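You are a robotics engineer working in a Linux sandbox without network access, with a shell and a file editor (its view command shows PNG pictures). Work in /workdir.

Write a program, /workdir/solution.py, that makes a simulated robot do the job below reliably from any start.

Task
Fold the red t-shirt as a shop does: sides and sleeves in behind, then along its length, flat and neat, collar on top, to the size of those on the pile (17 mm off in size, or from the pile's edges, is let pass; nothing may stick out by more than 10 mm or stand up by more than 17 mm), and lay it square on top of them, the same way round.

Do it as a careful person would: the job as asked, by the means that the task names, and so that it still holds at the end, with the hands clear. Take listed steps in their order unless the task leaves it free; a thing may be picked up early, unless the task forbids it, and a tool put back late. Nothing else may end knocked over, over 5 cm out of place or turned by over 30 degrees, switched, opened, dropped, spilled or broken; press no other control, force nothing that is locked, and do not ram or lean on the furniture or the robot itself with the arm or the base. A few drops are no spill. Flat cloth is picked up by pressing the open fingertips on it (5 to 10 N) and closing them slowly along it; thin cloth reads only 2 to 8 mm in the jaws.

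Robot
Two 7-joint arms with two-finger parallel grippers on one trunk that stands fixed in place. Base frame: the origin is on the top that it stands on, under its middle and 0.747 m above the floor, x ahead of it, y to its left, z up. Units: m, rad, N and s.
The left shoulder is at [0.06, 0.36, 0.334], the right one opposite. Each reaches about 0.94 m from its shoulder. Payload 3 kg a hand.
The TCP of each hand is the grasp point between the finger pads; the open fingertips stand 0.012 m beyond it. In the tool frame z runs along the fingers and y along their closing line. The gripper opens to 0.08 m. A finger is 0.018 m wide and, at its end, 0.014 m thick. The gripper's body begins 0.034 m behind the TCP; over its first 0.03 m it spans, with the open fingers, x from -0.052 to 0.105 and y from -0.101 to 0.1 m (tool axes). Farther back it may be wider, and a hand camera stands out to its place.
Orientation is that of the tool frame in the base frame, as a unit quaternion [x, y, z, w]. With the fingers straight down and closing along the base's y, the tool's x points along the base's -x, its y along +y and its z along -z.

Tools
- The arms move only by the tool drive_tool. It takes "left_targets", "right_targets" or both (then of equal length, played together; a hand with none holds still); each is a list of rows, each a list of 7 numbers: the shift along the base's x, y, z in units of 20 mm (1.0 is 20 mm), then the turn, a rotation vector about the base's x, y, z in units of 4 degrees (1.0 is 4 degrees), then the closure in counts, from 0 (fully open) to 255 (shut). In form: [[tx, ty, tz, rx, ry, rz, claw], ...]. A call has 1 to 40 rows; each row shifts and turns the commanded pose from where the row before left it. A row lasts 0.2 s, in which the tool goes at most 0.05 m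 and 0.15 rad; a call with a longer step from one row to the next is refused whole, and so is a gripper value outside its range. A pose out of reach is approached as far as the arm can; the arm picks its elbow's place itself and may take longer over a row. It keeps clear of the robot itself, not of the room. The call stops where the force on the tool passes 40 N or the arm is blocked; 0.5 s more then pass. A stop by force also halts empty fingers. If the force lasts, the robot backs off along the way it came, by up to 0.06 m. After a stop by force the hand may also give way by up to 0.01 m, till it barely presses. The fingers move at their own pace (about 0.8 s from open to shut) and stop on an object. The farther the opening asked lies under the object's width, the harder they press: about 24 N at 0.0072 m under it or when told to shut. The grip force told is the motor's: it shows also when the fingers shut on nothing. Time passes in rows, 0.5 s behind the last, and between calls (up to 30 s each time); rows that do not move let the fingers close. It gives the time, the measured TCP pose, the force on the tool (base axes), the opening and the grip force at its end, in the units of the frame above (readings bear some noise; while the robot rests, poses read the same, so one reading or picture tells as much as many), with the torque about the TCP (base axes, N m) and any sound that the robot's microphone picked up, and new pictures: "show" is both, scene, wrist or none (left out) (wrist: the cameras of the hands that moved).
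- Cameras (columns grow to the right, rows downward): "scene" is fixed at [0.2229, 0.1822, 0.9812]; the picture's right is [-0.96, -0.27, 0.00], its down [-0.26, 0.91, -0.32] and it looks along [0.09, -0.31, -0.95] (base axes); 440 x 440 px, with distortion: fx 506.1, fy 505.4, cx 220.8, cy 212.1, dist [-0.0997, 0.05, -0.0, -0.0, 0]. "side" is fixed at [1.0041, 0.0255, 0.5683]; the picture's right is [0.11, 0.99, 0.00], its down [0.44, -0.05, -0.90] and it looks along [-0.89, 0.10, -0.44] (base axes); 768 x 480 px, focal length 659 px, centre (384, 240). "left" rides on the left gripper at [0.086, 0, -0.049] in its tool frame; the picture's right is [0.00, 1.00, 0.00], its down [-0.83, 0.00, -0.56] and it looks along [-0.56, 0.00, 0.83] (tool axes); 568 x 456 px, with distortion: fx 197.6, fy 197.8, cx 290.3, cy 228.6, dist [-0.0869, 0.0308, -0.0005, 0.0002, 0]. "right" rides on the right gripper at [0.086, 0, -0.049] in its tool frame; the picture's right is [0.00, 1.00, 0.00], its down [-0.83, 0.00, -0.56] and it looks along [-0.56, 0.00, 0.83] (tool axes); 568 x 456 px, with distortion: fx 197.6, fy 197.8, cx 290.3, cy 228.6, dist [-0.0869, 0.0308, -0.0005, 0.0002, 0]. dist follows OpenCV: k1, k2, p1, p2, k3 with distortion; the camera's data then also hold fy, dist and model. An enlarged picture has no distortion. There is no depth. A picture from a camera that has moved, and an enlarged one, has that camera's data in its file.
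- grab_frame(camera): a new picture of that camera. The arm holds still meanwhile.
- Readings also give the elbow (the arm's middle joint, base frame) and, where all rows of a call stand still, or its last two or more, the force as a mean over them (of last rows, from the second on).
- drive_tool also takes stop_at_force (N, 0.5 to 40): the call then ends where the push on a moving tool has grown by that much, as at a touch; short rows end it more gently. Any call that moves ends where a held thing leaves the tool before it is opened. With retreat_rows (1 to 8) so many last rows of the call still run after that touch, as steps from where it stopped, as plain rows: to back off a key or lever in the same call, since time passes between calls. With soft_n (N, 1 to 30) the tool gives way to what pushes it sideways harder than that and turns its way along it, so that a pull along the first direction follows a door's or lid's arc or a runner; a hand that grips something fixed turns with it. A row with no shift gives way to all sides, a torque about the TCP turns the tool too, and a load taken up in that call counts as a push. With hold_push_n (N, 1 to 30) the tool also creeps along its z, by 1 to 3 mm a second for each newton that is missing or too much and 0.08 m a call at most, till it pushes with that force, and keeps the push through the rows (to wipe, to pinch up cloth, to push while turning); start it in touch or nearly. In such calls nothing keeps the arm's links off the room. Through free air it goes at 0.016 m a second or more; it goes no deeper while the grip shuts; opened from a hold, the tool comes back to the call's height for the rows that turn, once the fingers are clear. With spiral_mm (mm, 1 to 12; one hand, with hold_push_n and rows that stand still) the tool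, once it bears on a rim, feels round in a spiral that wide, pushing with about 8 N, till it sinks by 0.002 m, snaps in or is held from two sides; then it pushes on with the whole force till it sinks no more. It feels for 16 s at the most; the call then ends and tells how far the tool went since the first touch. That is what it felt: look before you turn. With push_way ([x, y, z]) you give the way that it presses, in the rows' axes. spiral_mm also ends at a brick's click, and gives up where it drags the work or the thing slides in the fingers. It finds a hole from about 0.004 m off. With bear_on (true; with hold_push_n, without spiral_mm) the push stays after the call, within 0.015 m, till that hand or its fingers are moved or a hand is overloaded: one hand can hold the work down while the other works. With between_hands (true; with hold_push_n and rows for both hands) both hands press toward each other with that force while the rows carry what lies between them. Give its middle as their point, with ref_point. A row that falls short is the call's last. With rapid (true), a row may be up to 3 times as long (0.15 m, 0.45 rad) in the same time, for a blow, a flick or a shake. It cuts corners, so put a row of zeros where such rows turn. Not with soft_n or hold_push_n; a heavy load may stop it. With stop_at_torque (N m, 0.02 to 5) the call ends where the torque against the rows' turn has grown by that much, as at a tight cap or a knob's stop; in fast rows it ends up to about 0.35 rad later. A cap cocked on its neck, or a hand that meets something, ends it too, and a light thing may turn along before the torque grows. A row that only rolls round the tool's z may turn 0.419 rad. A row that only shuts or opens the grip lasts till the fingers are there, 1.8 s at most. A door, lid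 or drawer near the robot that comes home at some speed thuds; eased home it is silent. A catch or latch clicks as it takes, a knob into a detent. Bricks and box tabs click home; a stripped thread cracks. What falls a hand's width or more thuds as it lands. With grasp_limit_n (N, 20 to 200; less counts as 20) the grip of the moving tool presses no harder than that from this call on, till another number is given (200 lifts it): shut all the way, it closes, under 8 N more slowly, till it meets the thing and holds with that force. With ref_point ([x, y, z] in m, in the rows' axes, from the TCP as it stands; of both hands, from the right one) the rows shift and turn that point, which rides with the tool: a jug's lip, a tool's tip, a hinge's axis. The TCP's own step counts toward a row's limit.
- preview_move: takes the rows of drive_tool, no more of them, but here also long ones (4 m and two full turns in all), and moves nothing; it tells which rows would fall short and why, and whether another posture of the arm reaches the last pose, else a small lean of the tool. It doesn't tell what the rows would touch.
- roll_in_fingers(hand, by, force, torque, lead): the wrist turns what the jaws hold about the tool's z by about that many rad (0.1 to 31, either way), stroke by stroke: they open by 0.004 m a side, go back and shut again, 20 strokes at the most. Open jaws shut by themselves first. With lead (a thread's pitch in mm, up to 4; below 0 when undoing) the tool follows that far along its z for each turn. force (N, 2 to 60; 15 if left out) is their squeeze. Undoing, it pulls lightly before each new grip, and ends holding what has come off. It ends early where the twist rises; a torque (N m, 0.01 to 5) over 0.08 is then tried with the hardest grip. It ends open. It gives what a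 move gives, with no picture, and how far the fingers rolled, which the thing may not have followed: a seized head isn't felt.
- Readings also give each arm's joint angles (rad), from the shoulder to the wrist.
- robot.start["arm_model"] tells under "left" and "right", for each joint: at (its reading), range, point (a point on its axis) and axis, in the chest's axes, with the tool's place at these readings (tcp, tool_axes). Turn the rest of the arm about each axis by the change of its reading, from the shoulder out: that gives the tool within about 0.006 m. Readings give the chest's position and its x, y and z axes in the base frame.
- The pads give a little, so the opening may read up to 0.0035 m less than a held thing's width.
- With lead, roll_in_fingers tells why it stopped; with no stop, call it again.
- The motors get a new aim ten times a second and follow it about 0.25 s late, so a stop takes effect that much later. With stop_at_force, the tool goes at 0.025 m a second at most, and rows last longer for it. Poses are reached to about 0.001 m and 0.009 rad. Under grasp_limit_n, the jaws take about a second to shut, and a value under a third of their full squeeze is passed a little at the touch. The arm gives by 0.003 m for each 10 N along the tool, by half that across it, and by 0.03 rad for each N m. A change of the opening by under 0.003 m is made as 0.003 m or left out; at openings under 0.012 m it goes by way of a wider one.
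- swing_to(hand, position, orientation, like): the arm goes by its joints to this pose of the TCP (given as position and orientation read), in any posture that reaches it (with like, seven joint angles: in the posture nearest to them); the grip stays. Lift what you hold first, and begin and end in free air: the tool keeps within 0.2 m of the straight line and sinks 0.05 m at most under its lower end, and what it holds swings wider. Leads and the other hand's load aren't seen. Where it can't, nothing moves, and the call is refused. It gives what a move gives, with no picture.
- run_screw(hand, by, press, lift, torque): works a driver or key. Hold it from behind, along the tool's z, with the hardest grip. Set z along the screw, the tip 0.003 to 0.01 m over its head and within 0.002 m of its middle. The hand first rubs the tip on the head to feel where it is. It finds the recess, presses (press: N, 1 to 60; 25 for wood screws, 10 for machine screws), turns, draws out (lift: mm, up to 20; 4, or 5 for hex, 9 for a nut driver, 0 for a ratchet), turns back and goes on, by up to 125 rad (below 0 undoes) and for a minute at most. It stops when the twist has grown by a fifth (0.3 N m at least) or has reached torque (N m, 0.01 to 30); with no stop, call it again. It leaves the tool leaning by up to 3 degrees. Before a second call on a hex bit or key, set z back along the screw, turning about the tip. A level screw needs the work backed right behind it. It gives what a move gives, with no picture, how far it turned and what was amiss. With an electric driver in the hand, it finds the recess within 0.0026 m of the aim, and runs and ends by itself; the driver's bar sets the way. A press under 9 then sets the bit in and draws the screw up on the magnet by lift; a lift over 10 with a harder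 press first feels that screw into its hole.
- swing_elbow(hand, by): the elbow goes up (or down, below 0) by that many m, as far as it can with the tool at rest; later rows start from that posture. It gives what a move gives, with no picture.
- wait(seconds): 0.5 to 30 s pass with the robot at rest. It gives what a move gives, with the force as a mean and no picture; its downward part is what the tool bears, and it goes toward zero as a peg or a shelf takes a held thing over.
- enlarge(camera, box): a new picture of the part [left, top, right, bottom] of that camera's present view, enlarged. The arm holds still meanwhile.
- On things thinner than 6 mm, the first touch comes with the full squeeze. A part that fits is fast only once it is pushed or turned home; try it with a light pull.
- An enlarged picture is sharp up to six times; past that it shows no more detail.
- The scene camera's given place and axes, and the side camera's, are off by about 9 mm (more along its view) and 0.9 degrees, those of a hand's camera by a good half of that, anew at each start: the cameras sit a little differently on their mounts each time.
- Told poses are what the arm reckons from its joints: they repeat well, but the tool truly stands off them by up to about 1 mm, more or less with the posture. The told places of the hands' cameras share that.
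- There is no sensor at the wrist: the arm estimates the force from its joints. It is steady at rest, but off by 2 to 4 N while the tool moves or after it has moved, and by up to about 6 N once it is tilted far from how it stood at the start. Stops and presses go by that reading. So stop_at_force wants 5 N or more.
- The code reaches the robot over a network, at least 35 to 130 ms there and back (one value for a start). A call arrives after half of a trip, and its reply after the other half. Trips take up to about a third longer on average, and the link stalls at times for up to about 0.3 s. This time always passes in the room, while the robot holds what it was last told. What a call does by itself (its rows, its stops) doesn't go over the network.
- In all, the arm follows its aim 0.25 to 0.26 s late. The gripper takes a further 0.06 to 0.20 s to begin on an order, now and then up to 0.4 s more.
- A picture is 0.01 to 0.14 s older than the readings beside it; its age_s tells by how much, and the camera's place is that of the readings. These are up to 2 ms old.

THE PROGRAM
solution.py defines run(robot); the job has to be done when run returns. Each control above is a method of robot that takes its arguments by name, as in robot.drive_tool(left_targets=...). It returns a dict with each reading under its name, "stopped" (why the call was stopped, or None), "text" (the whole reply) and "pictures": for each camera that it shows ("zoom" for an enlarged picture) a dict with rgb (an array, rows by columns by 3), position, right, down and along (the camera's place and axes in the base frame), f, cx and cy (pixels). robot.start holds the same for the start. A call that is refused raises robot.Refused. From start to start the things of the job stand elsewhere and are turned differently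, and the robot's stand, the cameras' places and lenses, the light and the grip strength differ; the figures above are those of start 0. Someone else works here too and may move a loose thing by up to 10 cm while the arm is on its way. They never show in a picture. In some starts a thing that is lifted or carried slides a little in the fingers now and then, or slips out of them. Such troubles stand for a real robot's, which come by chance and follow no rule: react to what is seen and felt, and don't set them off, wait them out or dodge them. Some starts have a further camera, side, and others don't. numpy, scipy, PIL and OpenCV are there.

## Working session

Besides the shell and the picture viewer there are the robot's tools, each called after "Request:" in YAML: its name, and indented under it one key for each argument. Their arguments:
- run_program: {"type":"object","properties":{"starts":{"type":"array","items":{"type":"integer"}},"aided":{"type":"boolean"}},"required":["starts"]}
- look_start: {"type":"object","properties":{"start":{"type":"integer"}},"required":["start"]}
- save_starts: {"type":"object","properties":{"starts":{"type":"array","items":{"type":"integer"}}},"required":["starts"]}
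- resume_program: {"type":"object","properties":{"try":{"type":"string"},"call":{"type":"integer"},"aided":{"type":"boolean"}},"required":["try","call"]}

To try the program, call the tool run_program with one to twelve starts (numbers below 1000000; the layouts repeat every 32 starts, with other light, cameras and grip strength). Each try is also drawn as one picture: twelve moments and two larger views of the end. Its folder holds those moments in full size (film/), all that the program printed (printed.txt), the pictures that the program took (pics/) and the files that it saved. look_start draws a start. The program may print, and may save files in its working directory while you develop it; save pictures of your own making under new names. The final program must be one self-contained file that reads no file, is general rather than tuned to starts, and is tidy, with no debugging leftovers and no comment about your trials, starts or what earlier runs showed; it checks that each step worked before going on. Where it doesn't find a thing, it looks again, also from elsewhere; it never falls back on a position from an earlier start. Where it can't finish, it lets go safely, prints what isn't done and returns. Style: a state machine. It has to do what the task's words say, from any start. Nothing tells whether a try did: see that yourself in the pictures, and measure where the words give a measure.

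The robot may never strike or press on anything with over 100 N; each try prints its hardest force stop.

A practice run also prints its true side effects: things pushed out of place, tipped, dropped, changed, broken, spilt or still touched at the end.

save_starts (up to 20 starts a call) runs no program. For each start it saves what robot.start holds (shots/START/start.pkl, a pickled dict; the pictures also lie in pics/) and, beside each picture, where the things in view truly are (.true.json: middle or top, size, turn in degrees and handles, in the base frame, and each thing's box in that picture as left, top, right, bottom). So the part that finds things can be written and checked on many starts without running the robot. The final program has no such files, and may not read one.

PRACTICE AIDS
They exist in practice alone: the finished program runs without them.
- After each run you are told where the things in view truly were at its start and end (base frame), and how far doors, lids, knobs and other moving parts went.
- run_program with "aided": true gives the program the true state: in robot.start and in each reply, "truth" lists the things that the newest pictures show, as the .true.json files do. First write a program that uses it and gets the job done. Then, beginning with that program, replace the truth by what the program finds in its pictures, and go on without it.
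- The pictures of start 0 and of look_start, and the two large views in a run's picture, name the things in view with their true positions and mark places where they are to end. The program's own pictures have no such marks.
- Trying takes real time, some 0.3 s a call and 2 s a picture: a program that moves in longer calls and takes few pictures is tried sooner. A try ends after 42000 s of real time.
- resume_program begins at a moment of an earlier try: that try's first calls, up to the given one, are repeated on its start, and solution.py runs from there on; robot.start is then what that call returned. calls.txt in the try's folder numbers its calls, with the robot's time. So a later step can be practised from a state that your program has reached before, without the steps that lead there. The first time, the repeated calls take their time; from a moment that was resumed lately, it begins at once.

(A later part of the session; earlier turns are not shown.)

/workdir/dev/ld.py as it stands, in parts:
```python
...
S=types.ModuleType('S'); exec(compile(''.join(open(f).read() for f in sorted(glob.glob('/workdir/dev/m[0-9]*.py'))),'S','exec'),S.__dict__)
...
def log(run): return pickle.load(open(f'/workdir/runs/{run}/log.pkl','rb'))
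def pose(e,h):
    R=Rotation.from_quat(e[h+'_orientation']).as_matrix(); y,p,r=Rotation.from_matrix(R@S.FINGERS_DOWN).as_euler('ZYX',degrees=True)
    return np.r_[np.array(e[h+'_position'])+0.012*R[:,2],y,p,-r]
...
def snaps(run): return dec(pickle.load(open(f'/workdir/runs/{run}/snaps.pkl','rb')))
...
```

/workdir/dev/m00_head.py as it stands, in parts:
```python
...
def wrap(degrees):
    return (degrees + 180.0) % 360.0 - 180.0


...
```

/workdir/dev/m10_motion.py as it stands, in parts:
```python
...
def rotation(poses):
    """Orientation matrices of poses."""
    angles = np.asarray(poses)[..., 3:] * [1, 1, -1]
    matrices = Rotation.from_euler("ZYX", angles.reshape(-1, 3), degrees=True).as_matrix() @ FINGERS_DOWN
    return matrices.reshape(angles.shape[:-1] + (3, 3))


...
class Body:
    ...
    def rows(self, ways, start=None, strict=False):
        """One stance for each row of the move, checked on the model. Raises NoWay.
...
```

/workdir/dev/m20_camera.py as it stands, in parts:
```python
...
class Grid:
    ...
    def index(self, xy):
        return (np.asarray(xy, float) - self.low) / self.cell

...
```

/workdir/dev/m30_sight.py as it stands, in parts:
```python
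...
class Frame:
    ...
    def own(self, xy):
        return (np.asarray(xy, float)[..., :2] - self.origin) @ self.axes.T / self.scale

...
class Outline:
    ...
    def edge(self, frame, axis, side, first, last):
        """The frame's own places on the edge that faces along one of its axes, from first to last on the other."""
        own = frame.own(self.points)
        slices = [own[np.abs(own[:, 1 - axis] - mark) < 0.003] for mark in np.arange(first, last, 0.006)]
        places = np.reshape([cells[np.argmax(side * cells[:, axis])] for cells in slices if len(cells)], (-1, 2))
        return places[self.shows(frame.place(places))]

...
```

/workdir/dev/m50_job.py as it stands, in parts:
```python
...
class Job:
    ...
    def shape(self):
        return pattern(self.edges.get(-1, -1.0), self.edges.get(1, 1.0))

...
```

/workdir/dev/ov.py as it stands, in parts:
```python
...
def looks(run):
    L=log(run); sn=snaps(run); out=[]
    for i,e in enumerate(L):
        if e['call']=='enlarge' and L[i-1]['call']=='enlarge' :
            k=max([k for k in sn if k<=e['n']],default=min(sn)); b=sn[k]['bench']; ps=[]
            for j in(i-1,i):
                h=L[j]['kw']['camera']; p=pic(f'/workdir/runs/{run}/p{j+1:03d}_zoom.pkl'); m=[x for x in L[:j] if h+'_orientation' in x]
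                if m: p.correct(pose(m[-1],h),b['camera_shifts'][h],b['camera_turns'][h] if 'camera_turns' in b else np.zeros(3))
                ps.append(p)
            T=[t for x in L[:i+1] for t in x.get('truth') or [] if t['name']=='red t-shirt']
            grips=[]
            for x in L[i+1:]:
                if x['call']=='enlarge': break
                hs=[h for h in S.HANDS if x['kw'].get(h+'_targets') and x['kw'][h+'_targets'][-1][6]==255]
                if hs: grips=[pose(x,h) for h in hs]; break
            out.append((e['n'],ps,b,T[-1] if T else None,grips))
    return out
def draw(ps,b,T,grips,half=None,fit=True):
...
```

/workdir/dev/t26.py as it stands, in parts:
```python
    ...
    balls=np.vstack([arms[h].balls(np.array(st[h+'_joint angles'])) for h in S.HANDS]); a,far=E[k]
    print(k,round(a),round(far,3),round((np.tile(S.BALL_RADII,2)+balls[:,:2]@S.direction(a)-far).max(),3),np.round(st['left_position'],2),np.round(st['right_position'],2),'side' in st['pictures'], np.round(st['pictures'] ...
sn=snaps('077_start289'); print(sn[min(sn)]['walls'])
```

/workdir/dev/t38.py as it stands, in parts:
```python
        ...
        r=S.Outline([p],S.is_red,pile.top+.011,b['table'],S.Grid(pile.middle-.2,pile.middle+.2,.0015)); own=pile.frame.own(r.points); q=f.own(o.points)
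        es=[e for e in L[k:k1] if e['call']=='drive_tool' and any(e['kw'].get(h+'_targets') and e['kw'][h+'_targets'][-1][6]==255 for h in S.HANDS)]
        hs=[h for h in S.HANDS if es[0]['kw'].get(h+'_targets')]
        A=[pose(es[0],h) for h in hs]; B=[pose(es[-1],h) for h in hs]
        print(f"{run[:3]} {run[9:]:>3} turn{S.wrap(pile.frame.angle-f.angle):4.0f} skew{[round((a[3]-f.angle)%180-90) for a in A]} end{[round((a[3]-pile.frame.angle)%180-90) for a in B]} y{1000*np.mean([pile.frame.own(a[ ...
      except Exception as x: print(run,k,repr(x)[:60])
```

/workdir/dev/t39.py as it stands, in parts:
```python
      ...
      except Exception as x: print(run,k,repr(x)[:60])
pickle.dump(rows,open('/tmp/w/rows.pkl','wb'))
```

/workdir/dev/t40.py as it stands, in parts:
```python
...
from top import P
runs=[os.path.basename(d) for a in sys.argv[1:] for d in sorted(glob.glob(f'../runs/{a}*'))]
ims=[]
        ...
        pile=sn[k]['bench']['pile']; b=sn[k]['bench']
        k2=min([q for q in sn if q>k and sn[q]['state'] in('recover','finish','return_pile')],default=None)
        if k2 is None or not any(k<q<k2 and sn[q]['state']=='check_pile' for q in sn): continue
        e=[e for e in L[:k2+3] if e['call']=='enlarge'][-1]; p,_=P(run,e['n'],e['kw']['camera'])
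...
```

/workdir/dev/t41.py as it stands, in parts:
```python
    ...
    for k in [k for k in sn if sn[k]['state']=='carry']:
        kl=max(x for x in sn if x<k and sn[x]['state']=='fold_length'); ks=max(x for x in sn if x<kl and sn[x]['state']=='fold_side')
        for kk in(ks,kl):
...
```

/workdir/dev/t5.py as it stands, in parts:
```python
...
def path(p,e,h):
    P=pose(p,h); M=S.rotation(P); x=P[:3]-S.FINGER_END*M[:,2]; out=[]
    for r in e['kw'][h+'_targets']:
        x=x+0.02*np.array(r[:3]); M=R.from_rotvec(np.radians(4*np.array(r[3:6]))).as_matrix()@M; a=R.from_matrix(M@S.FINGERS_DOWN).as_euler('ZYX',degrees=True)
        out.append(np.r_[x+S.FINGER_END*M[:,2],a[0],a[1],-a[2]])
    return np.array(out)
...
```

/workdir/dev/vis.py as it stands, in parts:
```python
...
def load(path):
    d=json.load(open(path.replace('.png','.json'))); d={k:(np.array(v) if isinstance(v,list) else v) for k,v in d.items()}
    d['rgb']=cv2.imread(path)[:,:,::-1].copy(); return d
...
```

View /workdir/v/a.png

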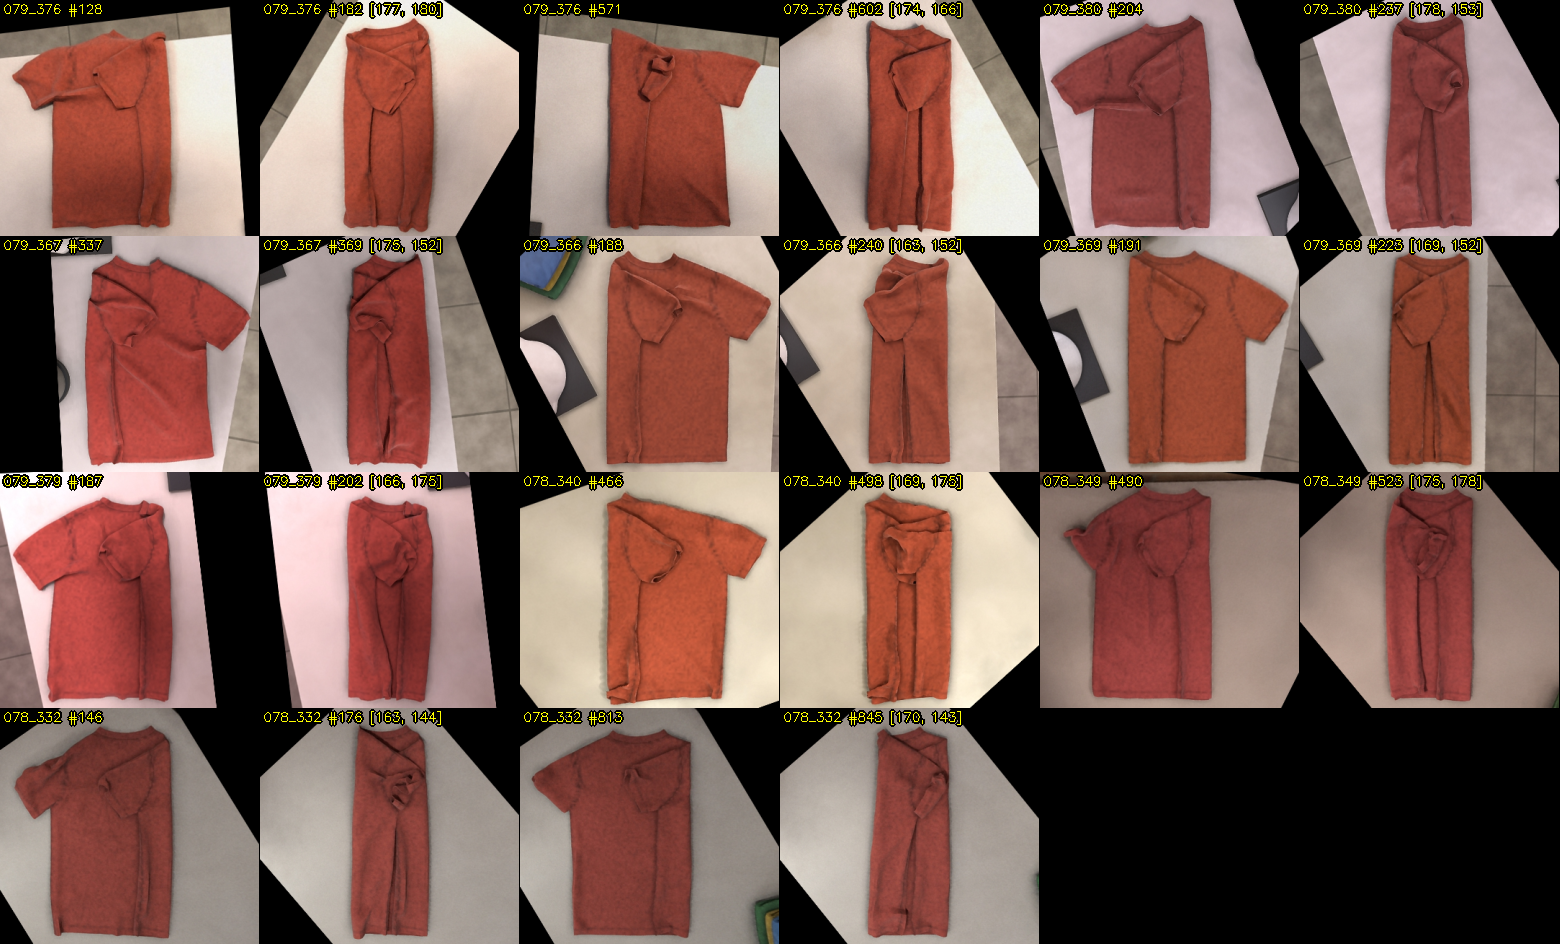

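```bash
cd /workdir/dev; cat > t42.py <<'E'
"""side folds: sleeve hand's path against the creases that came of it"""
from ov import *
import pickle
runs=[os.path.basename(d) for a in sys.argv[1:] for d in sorted(glob.glob(f'../runs/{a}*'))]; rows=[]
for run in runs:
    sn=snaps(run); LK=looks(run); L=log(run); ks=sorted(sn)
    for k,k2 in zip(ks,ks[1:]):
        J,J2=sn[k]['job'],sn[k2]['job']
        if sn[k]['state']!='fold_side' or len(J['edges'])!=1 or len(J2['edges'])!=2: continue
        f=J['frame']; (s0,),=[list(J['edges'])]; s=-s0
        try:
            A=[x for x in LK if x[0]<=k+4][-1]; B=[x for x in LK if x[0]>k2][0]
        except IndexError: continue
        oa,ob=draw(*A[1:])[1],draw(*B[1:])[1]
        es=[e for e in L[k:k2] if e['call']=='drive_tool' and all(e['kw'].get(h+'_targets') and e['kw'][h+'_targets'][-1][6]==255 for h in S.HANDS)]
        h=max(S.HANDS,key=lambda h:f.own(pose(es[0],h)[:2])[0]); a,b=pose(es[0],h),pose(es[-1],h)
        last=[e for e in L[k:k2] if e['call']=='drive_tool'][-1]; c=pose(last,h)
        ln=lambda p:np.round(np.degrees(np.arcsin(-S.rotation(p)[:2,2]@f.axes.T))*[1,-s]).astype(int)
        ed=lambda o,sd,x0,x1:np.median(o.edge(f,1,sd,x0,x1)[:,1])*s*1000
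        ya,yb=[f.own(p[:2])[1]*s*1000 for p in(a,b)]
        row=dict(run=run,h=h[0],ang=round(S.wrap(f.angle)),x=round(1000*f.own(a[:2])[0]),ya=round(ya),yb=round(yb),yc=round(f.own(c[:2])[1]*s*1000-yb),o=round(1000*es[-1][h+'_opening'],1),yaw=[round((p[3]-f.angle+90)%180-90) for p in(a,b)],l0=ln(a).tolist(),l1=ln(b).tolist(),
          moved=round(ed(ob,s0,.2,.27)-ed(oa,s0,.2,.27)),drift=round((ya+yb)/2-ed(ob,s,.3,.37)),pit=round(ed(oa,s,.19,.23)))
        rows.append(row); print(run[:3],run[9:],*[k+str(v).replace(', ',',') for k,v in list(row.items())[1:]])
pickle.dump(rows,open('/tmp/w/rows2.pkl','wb'))
E
python3 t42.py 07[6-9] 2>&1 | sort -t t -k9 | cut -c1-150
```

```text
076 262 hl ang106 x321 ya244 yb-69 yc36 o1.6 yaw[2,5] l0[0,-2] l1[-7,17] moved9 drift-1 pit165
076 262 hr ang-96 x326 ya230 yb-49 yc31 o4.3 yaw[-3,-8] l0[-8,-2] l1[-27,10] moved1 drift14 pit163
076 267 hl ang88 x304 ya226 yb-44 yc35 o1.5 yaw[1,2] l0[-13,-1] l1[-25,9] moved2 drift-1 pit155
076 270 hl ang69 x331 ya238 yb-57 yc30 o1.7 yaw[3,7] l0[-15,-2] l1[-38,5] moved7 drift1 pit164
076 271 hl ang90 x305 ya230 yb-48 yc37 o2.4 yaw[-1,-4] l0[-12,-1] l1[-24,5] moved2 drift3 pit158
077 293 hl ang28 x313 ya227 yb-37 yc21 o2.7 yaw[-3,-2] l0[27,0] l1[6,19] moved4 drift8 pit156
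077 295 hr ang-19 x322 ya234 yb-44 yc29 o2.7 yaw[0,1] l0[9,-2] l1[0,18] moved2 drift4 pit157
077 299 hl ang87 x315 ya217 yb-31 yc33 o1.5 yaw[-3,-10] l0[-15,0] l1[-28,21] moved2 drift7 pit153
077 301 hr ang-103 x322 ya232 yb-52 yc36 o2.2 yaw[-11,-33] l0[-8,-3] l1[-29,-5] moved5 drift4 pit163
077 303 hl ang88 x327 ya240 yb-60 yc38 o2.0 yaw[8,23] l0[-9,-3] l1[-22,-18] moved9 drift10 pit162
077 306 hl ang43 x320 ya234 yb-47 yc17 o3.2 yaw[-31,-31] l0[29,16] l1[3,26] moved0 drift34 pit158
077 309 hl ang37 x314 ya242 yb-57 yc23 o2.9 yaw[-21,-17] l0[31,10] l1[4,21] moved1 drift15 pit161
077 313 hr ang-94 x328 ya232 yb-40 yc29 o2.5 yaw[-2,-5] l0[-4,-2] l1[-22,14] moved3 drift10 pit158
077 315 hr ang-91 x303 ya231 yb-42 yc29 o2.4 yaw[-3,-7] l0[-7,-2] l1[-28,12] moved5 drift14 pit156
077 316 hr ang-112 x315 ya224 yb-29 yc34 o2.6 yaw[-4,-9] l0[-3,-2] l1[-17,13] moved5 drift8 pit151
078 321 hl ang93 x327 ya243 yb-66 yc32 o2.2 yaw[6,17] l0[-3,-2] l1[-20,3] moved7 drift7 pit158
078 321 hr ang-95 x323 ya234 yb-49 yc30 o3.7 yaw[-3,-7] l0[-5,-2] l1[-24,11] moved3 drift13 pit161
078 323 hr ang-107 x326 ya228 yb-45 yc36 o2.6 yaw[-11,-35] l0[-7,-3] l1[-32,-4] moved3 drift12 pit158
078 327 hr ang-19 x331 ya221 yb-34 yc26 o3.2 yaw[0,1] l0[7,-1] l1[1,17] moved7 drift13 pit158
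078 327 hr ang-20 x325 ya226 yb-36 yc29 o3.0 yaw[0,0] l0[8,-1] l1[2,18] moved7 drift11 pit154
078 327 hr ang-23 x318 ya233 yb-47 yc27 o3.8 yaw[10,10] l0[13,1] l1[-1,18] moved2 drift11 pit156
078 330 hl ang92 x307 ya238 yb-61 yc34 o1.8 yaw[0,1] l0[-13,-1] l1[-27,14] moved3 drift4 pit159
078 330 hl ang93 x327 ya227 yb-39 yc33 o2.7 yaw[5,15] l0[-6,-2] l1[-23,3] moved6 drift13 pit156
078 332 hl ang58 x314 ya225 yb-46 yc26 o4.1 yaw[-45,-46] l0[8,5] l1[-8,16] moved0 drift33 pit163
078 332 hl ang59 x326 ya233 yb-51 yc25 o4.1 yaw[38,11] l0[-13,8] l1[-7,21] moved1 drift30 pit162
078 336 hr ang-106 x305 ya230 yb-51 yc34 o1.8 yaw[-8,-24] l0[-8,-3] l1[-29,5] moved-3 drift14 pit155
078 337 hl ang69 x324 ya237 yb-59 yc28 o3.2 yaw[-7,-20] l0[10,-3] l1[34,-4] moved2 drift21 pit162
078 340 hr ang-19 x319 ya233 yb-46 yc30 o2.4 yaw[7,8] l0[17,0] l1[-2,17] moved0 drift3 pit163
078 342 hl ang96 x325 ya239 yb-60 yc31 o3.7 yaw[3,8] l0[-3,-2] l1[-22,12] moved6 drift2 pit163
078 346 hl ang56 x317 ya243 yb-62 yc29 o4.2 yaw[39,4] l0[-12,8] l1[-15,11] moved3 drift19 pit161
078 349 hl ang9 x335 ya207 yb-20 yc28 o3.6 yaw[0,-2] l0[0,-1] l1[-1,18] moved5 drift-2 pit154
078 350 hr ang-112 x310 ya238 yb-61 yc36 o1.9 yaw[-8,-21] l0[-3,-2] l1[-22,5] moved7 drift3 pit160
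079 359 hl ang39 x316 ya228 yb-40 yc27 o2.7 yaw[-13,-12] l0[24,4] l1[1,19] moved6 drift14 pit157
079 363 hl ang94 x304 ya232 yb-46 yc38 o2.7 yaw[0,-2] l0[-7,-2] l1[-17,-14] moved10 drift-1 pit153
079 366 hl ang62 x328 ya237 yb-58 yc29 o3.3 yaw[-17,-50] l0[5,-4] l1[28,-19] moved4 drift25 pit164
079 367 hl ang87 x305 ya237 yb-58 yc37 o2.6 yaw[20,62] l0[-4,-3] l1[-15,-26] moved2 drift22 pit161
079 369 hl ang69 x322 ya233 yb-50 yc26 o3.2 yaw[-8,-22] l0[9,-3] l1[34,-4] moved9 drift16 pit157
079 370 hl ang22 x318 ya242 yb-60 yc28 o3.0 yaw[0,-2] l0[8,-1] l1[0,17] moved2 drift8 pit160
079 370 hl ang41 x321 ya236 yb-50 yc19 o3.0 yaw[-31,-31] l0[29,15] l1[0,23] moved3 drift26 pit157
079 372 hr ang-17 x324 ya233 yb-46 yc29 o2.5 yaw[-7,-6] l0[10,-3] l1[3,17] moved3 drift5 pit154
079 375 hl ang99 x319 ya238 yb-61 yc35 o2.8 yaw[9,26] l0[-4,-2] l1[-18,-2] moved5 drift10 pit162
079 376 hl ang-6 x311 ya226 yb-35 yc37 o3.6 yaw[0,-1] l0[0,-2] l1[0,18] moved-3 drift7 pit157
079 376 hr ang8 x328 ya214 yb-22 yc37 o3.0 yaw[0,1] l0[0,-1] l1[-1,19] moved5 drift10 pit150
079 379 hr ang-96 x302 ya228 yb-39 yc30 o3.0 yaw[-2,-6] l0[-8,-2] l1[-28,11] moved-6 drift10 pit158
079 380 hr ang-112 x303 ya231 yb-48 yc36 o2.4 yaw[-5,-14] l0[-2,-2] l1[-17,12] moved8 drift12 pit157
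079 383 hr ang-113 x311 ya230 yb-44 yc36 o2.1 yaw[-4,-10] l0[-3,-2] l1[-18,13] moved6 drift5 pit153
079 383 hr ang-114 x318 ya229 yb-43 yc36 o4.0 yaw[-6,-16] l0[-2,-2] l1[-17,11] moved4 drift10 pit157
```

```bash
cd /workdir/dev; cat > /tmp/w/x.py <<'E'
import pickle,numpy as np
R=pickle.load(open('/tmp/w/rows2.pkl','rb'))
def reg(name,y,X,names):
    y=np.array(y,float); X=np.array(X,float); A=np.c_[np.ones(len(y)),X-X.mean(0)]; c=np.linalg.lstsq(A,y,rcond=None)[0]; r=y-A@c; se=np.sqrt(np.diag(np.linalg.inv(A.T@A))*(r@r)/(len(y)-A.shape[1]))
    print(name,f'mean {c[0]:.1f} sd {y.std():.1f} resid {r.std():.1f}',*[f'{n}({m:.1f}) {a:.2f}±{b:.2f}' for n,m,a,b in zip(names,X.mean(0),c[1:],se[1:])])
F=dict(y0=lambda r:abs(r['yaw'][0]),y1=lambda r:abs(r['yaw'][1]),o=lambda r:r['o'],ya=lambda r:r['ya'],x=lambda r:r['x'],la=lambda r:r['l1'][0],lb=lambda r:r['l1'][1],pit=lambda r:r['pit'],pa=lambda r:r['l0'][0])
y=[r['drift']+r['moved'] for r in R]
for ns in(['y0'],['y0','o'],['y0','y1','o'],['y0','o','la'],['y0','o','ya'],list(F)):
    reg('loss',y,[[F[n](r) for n in ns] for r in R],ns)
E
python3 - < /tmp/w/x.py
```

```text
loss mean 14.7 sd 8.2 resid 5.5 y0(8.7) 0.54±0.07
loss mean 14.7 sd 8.2 resid 5.4 y0(8.7) 0.50±0.08 o(2.8) 1.66±1.21
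loss mean 14.7 sd 8.2 resid 5.0 y0(8.7) 0.34±0.10 y1(13.9) 0.19±0.07 o(2.8) 2.43±1.17
loss mean 14.7 sd 8.2 resid 5.1 y0(8.7) 0.49±0.08 o(2.8) 0.71±1.21 la(-11.0) 0.13±0.05
loss mean 14.7 sd 8.2 resid 5.4 y0(8.7) 0.50±0.09 o(2.8) 1.68±1.26 ya(231.7) 0.01±0.12
loss mean 14.7 sd 8.2 resid 4.5 y0(8.7) 0.36±0.12 y1(13.9) 0.21±0.11 o(2.8) 1.64±1.31 ya(231.7) 0.15±0.16 x(318.2) 0.14±0.10 la(-11.0) 0.11±0.07 lb(9.4) 0.01±0.13 pit(158.3) -0.52±0.31 pa(1.0) -0.05±0.11
```

```bash
cd /workdir/dev; sed -e 's/h=max(S.HANDS,key/h=min(S.HANDS,key/; s/ed(ob,s0,.2,.27)-ed(oa,s0,.2,.27)/ed(ob,s0,.03,.09)-ed(oa,s0,.03,.09)/; s/ed(ob,s,.3,.37)/ed(ob,s,.03,.09)/' t42.py > /tmp/w/y.py; python3 - 07[6-9] < /tmp/w/y.py > /tmp/w/hem.txt; python3 - < /tmp/w/x.py
cat > t43.py <<'E'
"""length folds: pinch skew against the length that came of it"""
from ov import *
import pickle
R=pickle.load(open('/tmp/w/rows.pkl','rb')); i=0; out=[]
for run in dict.fromkeys(r['run'] for r in R):
    sn=snaps(run); L=log(run); ks=sorted(sn)
    for k in [k for k in sn if sn[k]['state']=='carry']:
        k2=min([q for q in sn if q>k and sn[q]['state'] in('recover','finish','return_pile')],default=None)
        if k2 is None or not any(k<q<k2 and sn[q]['state']=='check_pile' for q in sn): continue
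        r=R[i]; i+=1; kl=max(x for x in sn if x<k and sn[x]['state']=='fold_length'); f=sn[kl]['job']['frame']; kn=ks[ks.index(kl)+1]
        es=[e for e in L[kl:kn] if e['call']=='drive_tool' and all(e['kw'].get(h+'_targets') and e['kw'][h+'_targets'][-1][6]==255 for h in S.HANDS)]
        A=[pose(es[0],h) for h in S.HANDS]; B=[pose(es[-1],h) for h in S.HANDS]
        xa,xb=[np.mean([f.own(p[:2])[0] for p in Q])*1000 for Q in(A,B)]
        print(run[:3],run[9:],[round((p[3]-f.angle)%180-90) for p in A+B],f"xa{xa:.0f} cr{(xa+xb)/2:.0f} ln{r['ln']} o{[round(1000*es[-1][h+'_opening'],1) for h in S.HANDS]} pl{r['pl']} L{r['x'][1]-r['x'][0]} over{r['x'][1]-r['x'][0]-r['target'][0]:.0f}")
E
python3 t43.py
```

```text
loss mean 7.7 sd 4.3 resid 4.2 y0(5.4) -0.10±0.09
loss mean 7.7 sd 4.3 resid 3.8 y0(5.4) -0.06±0.08 o(2.9) 2.46±0.76
loss mean 7.7 sd 4.3 resid 3.7 y0(5.4) 0.06±0.12 y1(11.6) -0.10±0.08 o(2.9) 2.28±0.77
loss mean 7.7 sd 4.3 resid 3.8 y0(5.4) -0.08±0.09 o(2.9) 2.45±0.76 la(12.7) 0.05±0.07
loss mean 7.7 sd 4.3 resid 3.8 y0(5.4) -0.06±0.09 o(2.9) 2.46±0.77 ya(149.1) -0.00±0.09
loss mean 7.7 sd 4.3 resid 3.2 y0(5.4) 0.03±0.15 y1(11.6) -0.06±0.12 o(2.9) 2.33±0.72 ya(149.1) -0.11±0.10 x(18.0) 0.12±0.08 la(12.7) 0.23±0.11 lb(10.5) 0.25±0.11 pit(158.3) 0.44±0.17 pa(6.2) -0.19±0.10
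076 262 [-28, -27, -43, -20] xa393 cr202 ln439 o[2.7, 2.0] pl222 L230 over7
076 267 [21, 3, 26, -36] xa382 cr190 ln433 o[3.8, 2.9] pl243 L233 over8
076 270 [14, 11, 31, 22] xa389 cr197 ln438 o[3.1, 5.6] pl245 L225 over0
076 271 [21, 0, 28, -44] xa379 cr188 ln429 o[3.7, 2.9] pl221 L237 over13
077 293 [-29, -30, -27, -18] xa390 cr197 ln436 o[4.2, 2.1] pl218 L243 over18
077 299 [16, 8, 31, 22] xa375 cr183 ln425 o[5.2, 7.0] pl243 L232 over7
077 301 [-6, -6, -9, -18] xa386 cr195 ln441 o[2.2, 3.8] pl224 L243 over16
077 303 [19, 7, 40, 13] xa395 cr202 ln443 o[4.4, 6.1] pl243 L233 over7
077 306 [12, 1, 11, 16] xa383 cr191 ln427 o[3.1, 4.3] pl209 L244 over19
077 309 [-15, -22, -17, -11] xa387 cr195 ln436 o[2.3, 3.1] pl231 L240 over16
077 313 [-23, -7, -47, -42] xa393 cr204 ln440 o[3.6, 6.3] pl247 L234 over10
077 315 [-18, -19, -33, -24] xa395 cr205 ln440 o[2.9, 3.8] pl241 L231 over8
077 316 [-3, -40, 8, -52] xa394 cr204 ln442 o[3.0, 3.0] pl200 L232 over7
078 321 [12, 6, 32, -16] xa396 cr214 ln438 o[4.6, 2.6] pl210 L231 over16
078 323 [-5, -7, -13, -24] xa391 cr210 ln439 o[4.5, 6.4] pl208 L238 over21
078 327 [2, 7, -18, 23] xa386 cr203 ln431 o[3.6, 2.4] pl194 L243 over27
078 330 [30, 14, 47, 21] xa399 cr216 ln444 o[2.3, 4.6] pl191 L236 over19
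078 330 [19, 9, 37, 17] xa381 cr198 ln430 o[3.3, 3.0] pl221 L239 over22
078 332 [6, 7, -2, 29] xa389 cr205 ln434 o[3.3, 2.6] pl217 L240 over22
078 332 [2, 8, 1, 27] xa383 cr198 ln431 o[3.0, 2.6] pl221 L245 over27
078 336 [-9, -6, -21, -15] xa393 cr212 ln438 o[2.2, 3.4] pl218 L222 over8
078 340 [22, 10, 8, 25] xa370 cr186 ln433 o[2.7, 3.4] pl212 L238 over22
078 342 [2, -6, -2, -18] xa393 cr209 ln443 o[2.1, 3.3] pl202 L237 over19
078 346 [6, -1, 12, 21] xa389 cr202 ln431 o[2.9, 2.1] pl216 L232 over12
078 349 [0, 7, -5, 36] xa389 cr204 ln441 o[3.6, 2.4] pl208 L236 over18
078 350 [-5, -5, -34, -6] xa397 cr213 ln441 o[2.1, 3.4] pl217 L229 over12
079 359 [2, 19, -2, 30] xa389 cr210 ln438 o[3.4, 2.5] pl201 L224 over12
079 363 [26, 9, 41, 14] xa388 cr209 ln435 o[3.2, 3.0] pl184 L226 over14
079 366 [28, 13, 56, 15] xa380 cr202 ln433 o[5.9, 6.2] pl204 L235 over23
079 367 [15, 13, 29, 37] xa384 cr206 ln435 o[4.4, 4.8] pl187 L234 over23
079 369 [25, 10, 45, 21] xa395 cr215 ln435 o[2.4, 3.7] pl190 L227 over14
079 370 [-4, 11, 3, 38] xa393 cr216 ln435 o[3.3, 3.6] pl204 L218 over7
079 375 [-9, 0, -18, -3] xa383 cr205 ln426 o[2.4, 3.8] pl206 L220 over9
079 376 [-18, -39, 2, -50] xa375 cr197 ln437 o[5.6, 4.0] pl192 L225 over11
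079 376 [37, 12, 45, -10] xa371 cr191 ln430 o[3.3, 3.0] pl211 L229 over15
079 379 [1, -19, -16, -46] xa373 cr195 ln420 o[3.3, 4.8] pl196 L234 over23
079 380 [-8, -26, -4, -47] xa397 cr221 ln443 o[3.0, 3.2] pl226 L218 over8
079 383 [-8, -7, -22, -19] xa397 cr219 ln441 o[2.5, 2.7] pl223 L214 over2
079 383 [-4, -9, -29, -23] xa392 cr214 ln438 o[2.3, 2.7] pl225 L226 over14
```

```bash
cd /workdir/dev; cat ed.py; cat mk.py; cat c12.py | head -30; echo ------; cat c13.py; echo -----; cat x_run.py; python3 - <<'E'
from ld import *
L=log('079_start372')
for e in L[284:300]:
    print(e['n'],e['call'],{k:len(v) if isinstance(v,list) else v for k,v in e['kw'].items()},np.round(pose(e,'right'),3) if 'right_position' in e else '',e.get('right_joint angles'),(e.get('text') or '')[:160].replace('\n','|'))
print(len(L))
E
```

```text
def sub(f,a,b,new):
    s=open(f).read(); i=s.index(a); j=s.index(b,i) if b else len(s); open(f,'w').write(s[:i]+new+s[j:])
def rep(f,a,b):
    s=open(f).read(); assert s.count(a)==1,(a,s.count(a)); open(f,'w').write(s.replace(a,b))
M0,M1,M2,M3,M4,M5='m00_head.py m10_motion.py m20_camera.py m30_sight.py m40_hands.py m50_job.py'.split()
"""mk.py [final] | [CONF-expr] [TRY n] [extra.py]: builds solution.py (n = Spy number of a move call with a snapshot)"""
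import sys,glob,pickle,zlib,base64,os,re
os.chdir('/workdir/dev'); src=''.join(open(f).read() for f in sorted(glob.glob('m[0-9]*.py'))); a=sys.argv[1:]
if a[:1]!=['final']:
    snaps={}; extra=''.join(open(x).read() for x in a if x.endswith('.py')); a=[x for x in a if not x.endswith('.py')]
    if len(a)>2:
        d=pickle.load(open(f'../runs/{a[1]}/snaps.pkl','rb'))[int(a[2])]; snaps[d['t']]=base64.b64encode(zlib.compress(pickle.dumps(d))).decode()
        L=pickle.load(open(f'../runs/{a[1]}/log.pkl','rb')); n=len(open(f'../runs/{a[1]}/calls.txt').read().strip().split('\n')); print('resume',a[1],'at call',n-len(L)+int(a[2]),d['state'])
    src+=open('x_dev.py').read()+open('x_run.py').read()+extra+f'\nCONF=dict({a[0] if a else ""})\nSNAPS={snaps!r}\n'
open('../solution.py','w').write(src)
def views(job):
    b=job.body; p=job.bench.pile; h=job.bench.nearest_first(p.middle)[0]; r=job.bench.robot
    note('pile',p.middle,p.frame.angle,p.size,p.top); note(r.T); n=0
    for a in (0,-45*SIDE[h],90*SIDE[h],-80*SIDE[h]):
        try: peek(job,h,at(p.middle+0.27*direction(a),p.top+0.12),p.middle,-38); shoot(job,h,at(p.middle,p.top),0.15); n+=1
        except Trouble as e: pass
        if n>1: break
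def go(job):
    try: job.run()
    except Halt: note('HALT')
    if job.outline is not None and job.bench.pile.beside(job.outline.middle)<0.02 or 'back in' in job.undone: job.bench.look_at_pile(is_red); views(job)

def truths(job,tag):
    r=job.bench.robot
    for name in ('blue','yellow','green'):
        t=[t for e in r.log for t in e.get('truth') or [] if name in t['name']][-1]; note(tag,name,t['centre'],t['yaw'],t['tilt'],t['size'],t['foot_top_z'])
    note(tag,r.T)
def go2(job):
    go(job); note('VIEWS',job.bench.robot.n)
    if 'back in' in job.undone:
        truths(job,'BEFORE'); CONF['wall']=1e9
        try:
            s=job.inspect(); note('next',s.__name__); s(); job.bench.look_at_pile(is_blue); job.bench.look()
        except Trouble as e: note('PRINT redo',e); job.bench.let_go()
        truths(job,'AFTER')
FREE_STATES='locate_pile check_packet fetch_pile carry check_pile pat return_pile finish'.split()
------
def go(job):
    b=job.bench; body=job.body; s=job.survey
    while s.__name__!='make_room': s=s()
    cloth=b.look(); h=b.nearest_first(b.pile.middle)[0]; out=unit(b.pile.middle-body.arms[h].foot); home=b.pile.middle
    ring=np.array([0.13*direction(a) for a in range(0,360,15)]); shift=ring[np.argmin(b.routes(ring,cloth)[0]+b.awkward(h,home+ring,.05)+30*np.abs(ring@out))]
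    def true():
        t=[t for t in b.robot.grab_frame(camera=h)['truth'] if 'blue' in t['name']][0]; return np.array(t['centre'][:2]),t['yaw']
    b.look_down(home,b.pile.top); p0,a0=true()
    for i in range(16):
        F=globals()['FIRM_PUSH']=(10,13)[(i//2)%2]; sh=shift if norm(b.pile.middle-home)<0.05 else home-b.pile.middle
        try:
            n=len(_notes); b.drag(sh,0.004,cloth); p,a=true(); d=p-p0; stops=[x[-100:-85] for x in _notes[n:] if x.startswith('STOP')]
            note('DRAG',F,round(1000*(d-sh)@unit(sh)),round(abs(a-a0),1),len(stops),round(1000*b.yielded(h),1)); b.set_pile(b.pile.moved(d-sh)); p0,a0=p,a
        except Trouble as e: note('PRINT',F,e); b.let_go(); b.measure_pile(); p0,a0=true()
-----


# ---- development harness ----
import base64, zlib, traceback
def _enc(o):
    if isinstance(o,(Table,Pile,Frame)): return ('@',type(o).__name__,_enc(o.__dict__))
    if isinstance(o,dict): return {k:_enc(v) for k,v in o.items()}
    return o
def _dec(o):
    if isinstance(o,tuple) and len(o)==3 and isinstance(o[0],str) and o[0]=='@':
        x=object.__new__(globals()[o[1]]); x.__dict__.update(_dec(o[2])); return x
    if isinstance(o,dict): return {k:_dec(v) for k,v in o.items()}
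    return o
class Halt(Exception): pass
def peek(job,h,eye,target,pitch=-35):
    job.bench.go({h:Way(np.array(eye,float),heading(np.array(target[:2])-eye[:2]),pitch,give=EXACT)})
def shoot(job,h,c,r):
    P=job.body.now[h].pose; R=rotation(P); d=dict(job.bench.robot.start['pictures'].get(h) or dict(rgb=np.zeros((456,568,3)),f=197.6,cx=290,cy=228))
    d.update(position=P[:3]+R@[0.086,0,-0.061],right=R@[0,1,0],down=R@[-.83,0,-.56],along=R@[-.56,0,.83])
    job.bench.enlarged(h,Picture(d),np.array(c)+r*np.vstack([np.eye(3),-np.eye(3)]))
def run(robot):
    r=Spy(robot); job=Job(r); b=job.body; snaps={}; counts={}; r.job=job
    for key,blob in SNAPS.items():
        if len(SNAPS)==1 or abs(key-robot.start['t'])<1e-6:
            d=pickle.loads(zlib.decompress(base64.b64decode(blob))); snaps[0]=d; pickle.dump(snaps,open('snaps.pkl','wb')); d=_dec(d)
            job.__dict__.update(d['job']); job.bench.__dict__.update(d['bench']); b.walls=d['walls']; b.table=job.bench.table.height; b.pile=job.bench.pile
            for h in HANDS: b.now[h].claw=d['claw'][h]
            job.resume=getattr(job,CONF.get('state') or {**dict.fromkeys('smooth lay_by_hem spread draw_out gather turn_round'.split(),'inspect'),**dict.fromkeys('fold_side fold_length'.split(),'check_folds'),**dict.fromkeys('carry fetch_pile'.split(),'check_packet')}.get(d['state'],d['state']))
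    def wrapstate(name):
        f=getattr(Job,name)
        def g(self):
            counts[name]=counts.get(name,0)+1
            if self.bench.pile is not None:
                snaps.setdefault(r.moved,_enc(dict(state=name,job={k:v for k,v in self.__dict__.items() if k not in('bench','body','outline','resume')},claw={h:b.now[h].claw for h in HANDS},
                    bench={k:v for k,v in self.bench.__dict__.items() if k not in('robot','body')},walls=b.walls,t=b.last['t'])))
                pickle.dump(snaps,open('snaps.pkl','wb'))
            T=r.T; note(f'#{r.n} (m{r.moved}) {name} t',b.last['t'],'w',round(time.time()-r.t0),*(['open',T['lies_open'],'top',T['top_z']] if T else []))
            if counts[name]>CONF.get('most',{}).get(name,999) or (b.last['t']-robot.start['t']>CONF.get('seconds',1e9) or time.time()-r.t0>CONF.get('wall',1e9)) and name not in CONF.get('free',()): raise Halt
            return f(self)
        g.__name__=name; setattr(Job,name,g)
    for name in STATES:
        if hasattr(Job,name): wrapstate(name)
    job.resume=getattr(job,job.resume.__name__)
    begin0=Body.begin
    def begin(self,P):
        if len(next(iter(P.ways.values())))>4: note('   plan',P.index,'cost',round(P.cost,1),*[f'{h[0]} {np.round(w[2].tip[:2],3).tolist()}{[round(a) for a in (w[2].yaw,w[2].pitch)]}->{np.round(w[-3].tip,3).tolist()}{[round(a) for a in (w[-3].yaw,w[-3].pitch,w[-3].roll)]}' for h,w in P.ways.items()])
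        return begin0(self,P)
    Body.begin=begin
    move0=Body.move
    def move(self,ways,**k):
        if any(w.claw==SHUT for v in ways.values() for w in v): note('   press',*[f"{h[0]} z{self.tip(h)[2]-self.table-tip_rise(self.now[h].pose[4]):.4f} y{job.bench.yielded(h):.4f} F{self.last[h+'_ft_force']}" for h in ways])
        n=len(next(iter(ways.values())))
        if CONF.get('watch') and getattr(job,'watching',None) and len(ways)==1 and job.watching not in ways and job.bench.holds(*ways) and all(w.give==EXACT for v in ways.values() for w in v):
            for i in range(n):
                s=move0(self,part(ways,i,i+1),**k); c=self.tip(*ways); shoot(job,job.watching,at(c,max(c[2]-0.1,0.08)),0.2)
                if s: return s
            return s
        if CONF.get('film') and n>4 and all(w.give==EXACT for v in ways.values() for w in v):
            for i in range(0,n,CONF['film']):
                s=move0(self,part(ways,i,i+CONF['film']),**k); r.grab_frame(camera='side')
                if s: return s
            return s
        s=move0(self,ways,**k)
        if any(w.claw==SHUT for v in ways.values() for w in v): note('   shut',*[self.opening(h) for h in ways])
        if 'stop_at_force' in k: note('   touch',*[f"{h[0]} {np.round(self.tip(h),4).tolist()} F{self.last[h+'_ft_force']}" for h in ways])
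        return s
    Body.move=move
    globals()['print']=lambda *a:(note('PRINT',*a),__import__('builtins').print(*a))
    try: CONF.get('go',Job.run)(job)
    except Halt: note('HALT')
    except Exception: note('CRASH',traceback.format_exc()); raise
    note('END t',b.last['t'],'w',round(time.time()-r.t0))
STATES='survey gauge align_cameras make_room size_up locate_pile measure_pile inspect gather draw_out turn_round spread lay_by_hem smooth fold_side check_folds slide fold_length check_packet fetch_pile return_pile carry check_pile pat relay nudge search recover give_up finish'.split()
285 drive_tool {'left_targets': 13, 'right_targets': 13} [ 2.3300e-01  7.2000e-02  2.0000e-02  4.8831e+01 -1.7521e+01  3.7500e-01] [1.637, 0.499, -0.506, 2.585, -0.606, -0.215, 0.979] t: 444.6|left_position: [0.2944, 0.1435, 0.0331]|left_orientation: [0.94, 0.297, -0.161, 0.053]|left_ft_force: [-2.9, 0.3, -1.7]|left_ft_torque: [-0.14, -0.11, 
286 drive_tool {'left_targets': 40, 'right_targets': 40} [  0.379  -0.218   0.077  72.391 -19.017  -2.224] [1.649, -0.991, -1.859, 2.812, -1.555, 0.604, -0.072] t: 453.2|left_position: [0.4122, -0.1195, 0.0897]|left_orientation: [0.86, 0.483, -0.145, 0.08]|left_ft_force: [-2.5, -1.8, 4.0]|left_ft_torque: [-0.3, -0.34, 0
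287 drive_tool {'left_targets': 5, 'right_targets': 5} [  0.379  -0.218   0.079  72.399 -18.859  -2.198] [1.642, -0.988, -1.845, 2.815, -1.543, 0.607, -0.075] t: 455.4|left_position: [0.4119, -0.1192, 0.1179]|left_orientation: [0.859, 0.484, -0.146, 0.078]|left_ft_force: [-2.5, 1.5, -1.3]|left_ft_torque: [-0.22, -0.12
288 drive_tool {'left_targets': 3, 'rapid': True, 'right_targets': 3} [  0.379  -0.218   0.079  72.399 -18.859  -2.198] [1.642, -0.988, -1.845, 2.815, -1.543, 0.607, -0.075] t: 456.2|left_position: [0.4112, -0.1055, 0.1362]|left_orientation: [0.868, 0.476, -0.125, 0.059]|left_ft_force: [-2.5, 1.2, 1.4]|left_ft_torque: [-0.1, -0.09, 
289 drive_tool {'left_targets': 1, 'right_targets': 1} [  0.379  -0.218   0.079  72.399 -18.859  -2.198] [1.642, -0.988, -1.845, 2.815, -1.543, 0.607, -0.075] t: 457.6|left_position: [0.4113, -0.1054, 0.1362]|left_orientation: [0.868, 0.476, -0.125, 0.059]|left_ft_force: [-2.6, 1.5, 1.0]|left_mean force: [-2.61, 1.49,
290 drive_tool {'left_targets': 3} [  0.379  -0.218   0.079  72.399 -18.859  -2.198] [1.644, -0.988, -1.845, 2.815, -1.543, 0.607, -0.075] t: 458.7|left_position: [0.4203, -0.0688, 0.2125]|left_orientation: [0.876, 0.482, 0.0, 0.0]|left_ft_force: [-1.7, 1.8, -1.5]|left_ft_torque: [-0.21, -0.13, 0.0
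291 drive_tool {'right_targets': 5} [  0.379  -0.218   0.079  72.399 -18.859  -2.198] [1.644, -0.988, -1.845, 2.815, -1.543, 0.607, -0.075] t: 459.5|left_position: [0.4204, -0.0693, 0.2127]|left_orientation: [0.877, 0.481, 0.001, 0.0]|left_ft_force: [-0.9, 2.2, -1.4]|left_ft_torque: [-0.3, -0.01, 0.
292 drive_tool {'rapid': True, 'right_targets': 4} [  0.379  -0.218   0.079  72.399 -18.859  -2.198] [1.644, -0.988, -1.845, 2.815, -1.543, 0.607, -0.075] t: 460.3|left_position: [0.4204, -0.0693, 0.2127]|left_orientation: [0.877, 0.481, 0.001, 0.0]|left_ft_force: [-0.9, 2.2, -1.5]|left_ft_torque: [-0.28, -0.02, 0
293 drive_tool {'left_targets': 16, 'right_targets': 16} [  0.379  -0.218   0.079  72.399 -18.859  -2.198] [1.642, -0.988, -1.845, 2.815, -1.543, 0.607, -0.075] t: 461.1|left_position: [0.4201, -0.0522, 0.2275]|left_orientation: [0.843, 0.538, 0.007, -0.002]|left_ft_force: [0.2, 1.7, -1.9]|left_ft_torque: [-0.13, 0.02, 
294 drive_tool {'left_targets': 15, 'rapid': True, 'right_targets': 15} [  0.379  -0.218   0.079  72.399 -18.859  -2.198] [1.642, -0.988, -1.845, 2.815, -1.543, 0.607, -0.075] t: 461.9|left_position: [0.4202, -0.0366, 0.2422]|left_orientation: [0.804, 0.595, 0.012, -0.008]|left_ft_force: [-1.2, 1.2, 0.0]|left_ft_torque: [-0.12, -0.02,
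295 drive_tool {'left_targets': 1, 'right_targets': 1} [  0.379  -0.218   0.079  72.399 -18.859  -2.198] [1.642, -0.988, -1.845, 2.815, -1.543, 0.607, -0.075] t: 462.6|left_position: [0.4203, -0.0369, 0.242]|left_orientation: [0.804, 0.594, 0.012, -0.009]|left_ft_force: [-1.2, 1.2, 0.1]|left_mean force: [-1.2, 1.21, 0
296 drive_tool {'right_targets': 5} [  0.379  -0.218   0.079  72.399 -18.859  -2.198] [1.642, -0.988, -1.845, 2.815, -1.543, 0.607, -0.075] t: 463.5|left_position: [0.4203, -0.0369, 0.242]|left_orientation: [0.804, 0.594, 0.012, -0.009]|left_ft_force: [-1.2, 1.2, 0.2]|left_ft_torque: [-0.12, -0.02, 
297 drive_tool {'rapid': True, 'right_targets': 4} [  0.379  -0.218   0.079  72.399 -18.859  -2.198] [1.642, -0.988, -1.845, 2.815, -1.543, 0.607, -0.075] t: 464.3|left_position: [0.4203, -0.0369, 0.242]|left_orientation: [0.804, 0.594, 0.012, -0.009]|left_ft_force: [-1.2, 1.2, 0.1]|left_ft_torque: [-0.13, -0.03, 
298 drive_tool {'left_targets': 14, 'right_targets': 14} [  0.379  -0.218   0.079  72.399 -18.859  -2.198] [1.642, -0.988, -1.845, 2.815, -1.543, 0.607, -0.075] t: 465.1|left_position: [0.4199, -0.0199, 0.2566]|left_orientation: [0.764, 0.645, 0.017, -0.014]|left_ft_force: [-1.8, 0.3, -1.5]|left_ft_torque: [0.01, -0.11,
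299 drive_tool {'left_targets': 13, 'rapid': True, 'right_targets': 13} [  0.379  -0.218   0.079  72.399 -18.859  -2.198] [1.642, -0.988, -1.845, 2.815, -1.543, 0.607, -0.075] t: 465.9|left_position: [0.421, -0.0032, 0.2724]|left_orientation: [0.717, 0.697, 0.023, -0.022]|left_ft_force: [-1.6, 2.4, -1.0]|left_ft_torque: [-0.25, -0.22,
300 drive_tool {'left_targets': 1, 'right_targets': 1} [  0.379  -0.218   0.079  72.399 -18.859  -2.198] [1.642, -0.988, -1.845, 2.815, -1.543, 0.607, -0.075] t: 466.6|left_position: [0.4208, -0.0037, 0.2723]|left_orientation: [0.718, 0.696, 0.023, -0.023]|left_ft_force: [-0.8, 2.1, -1.2]|left_mean force: [-0.79, 2.06
356
```

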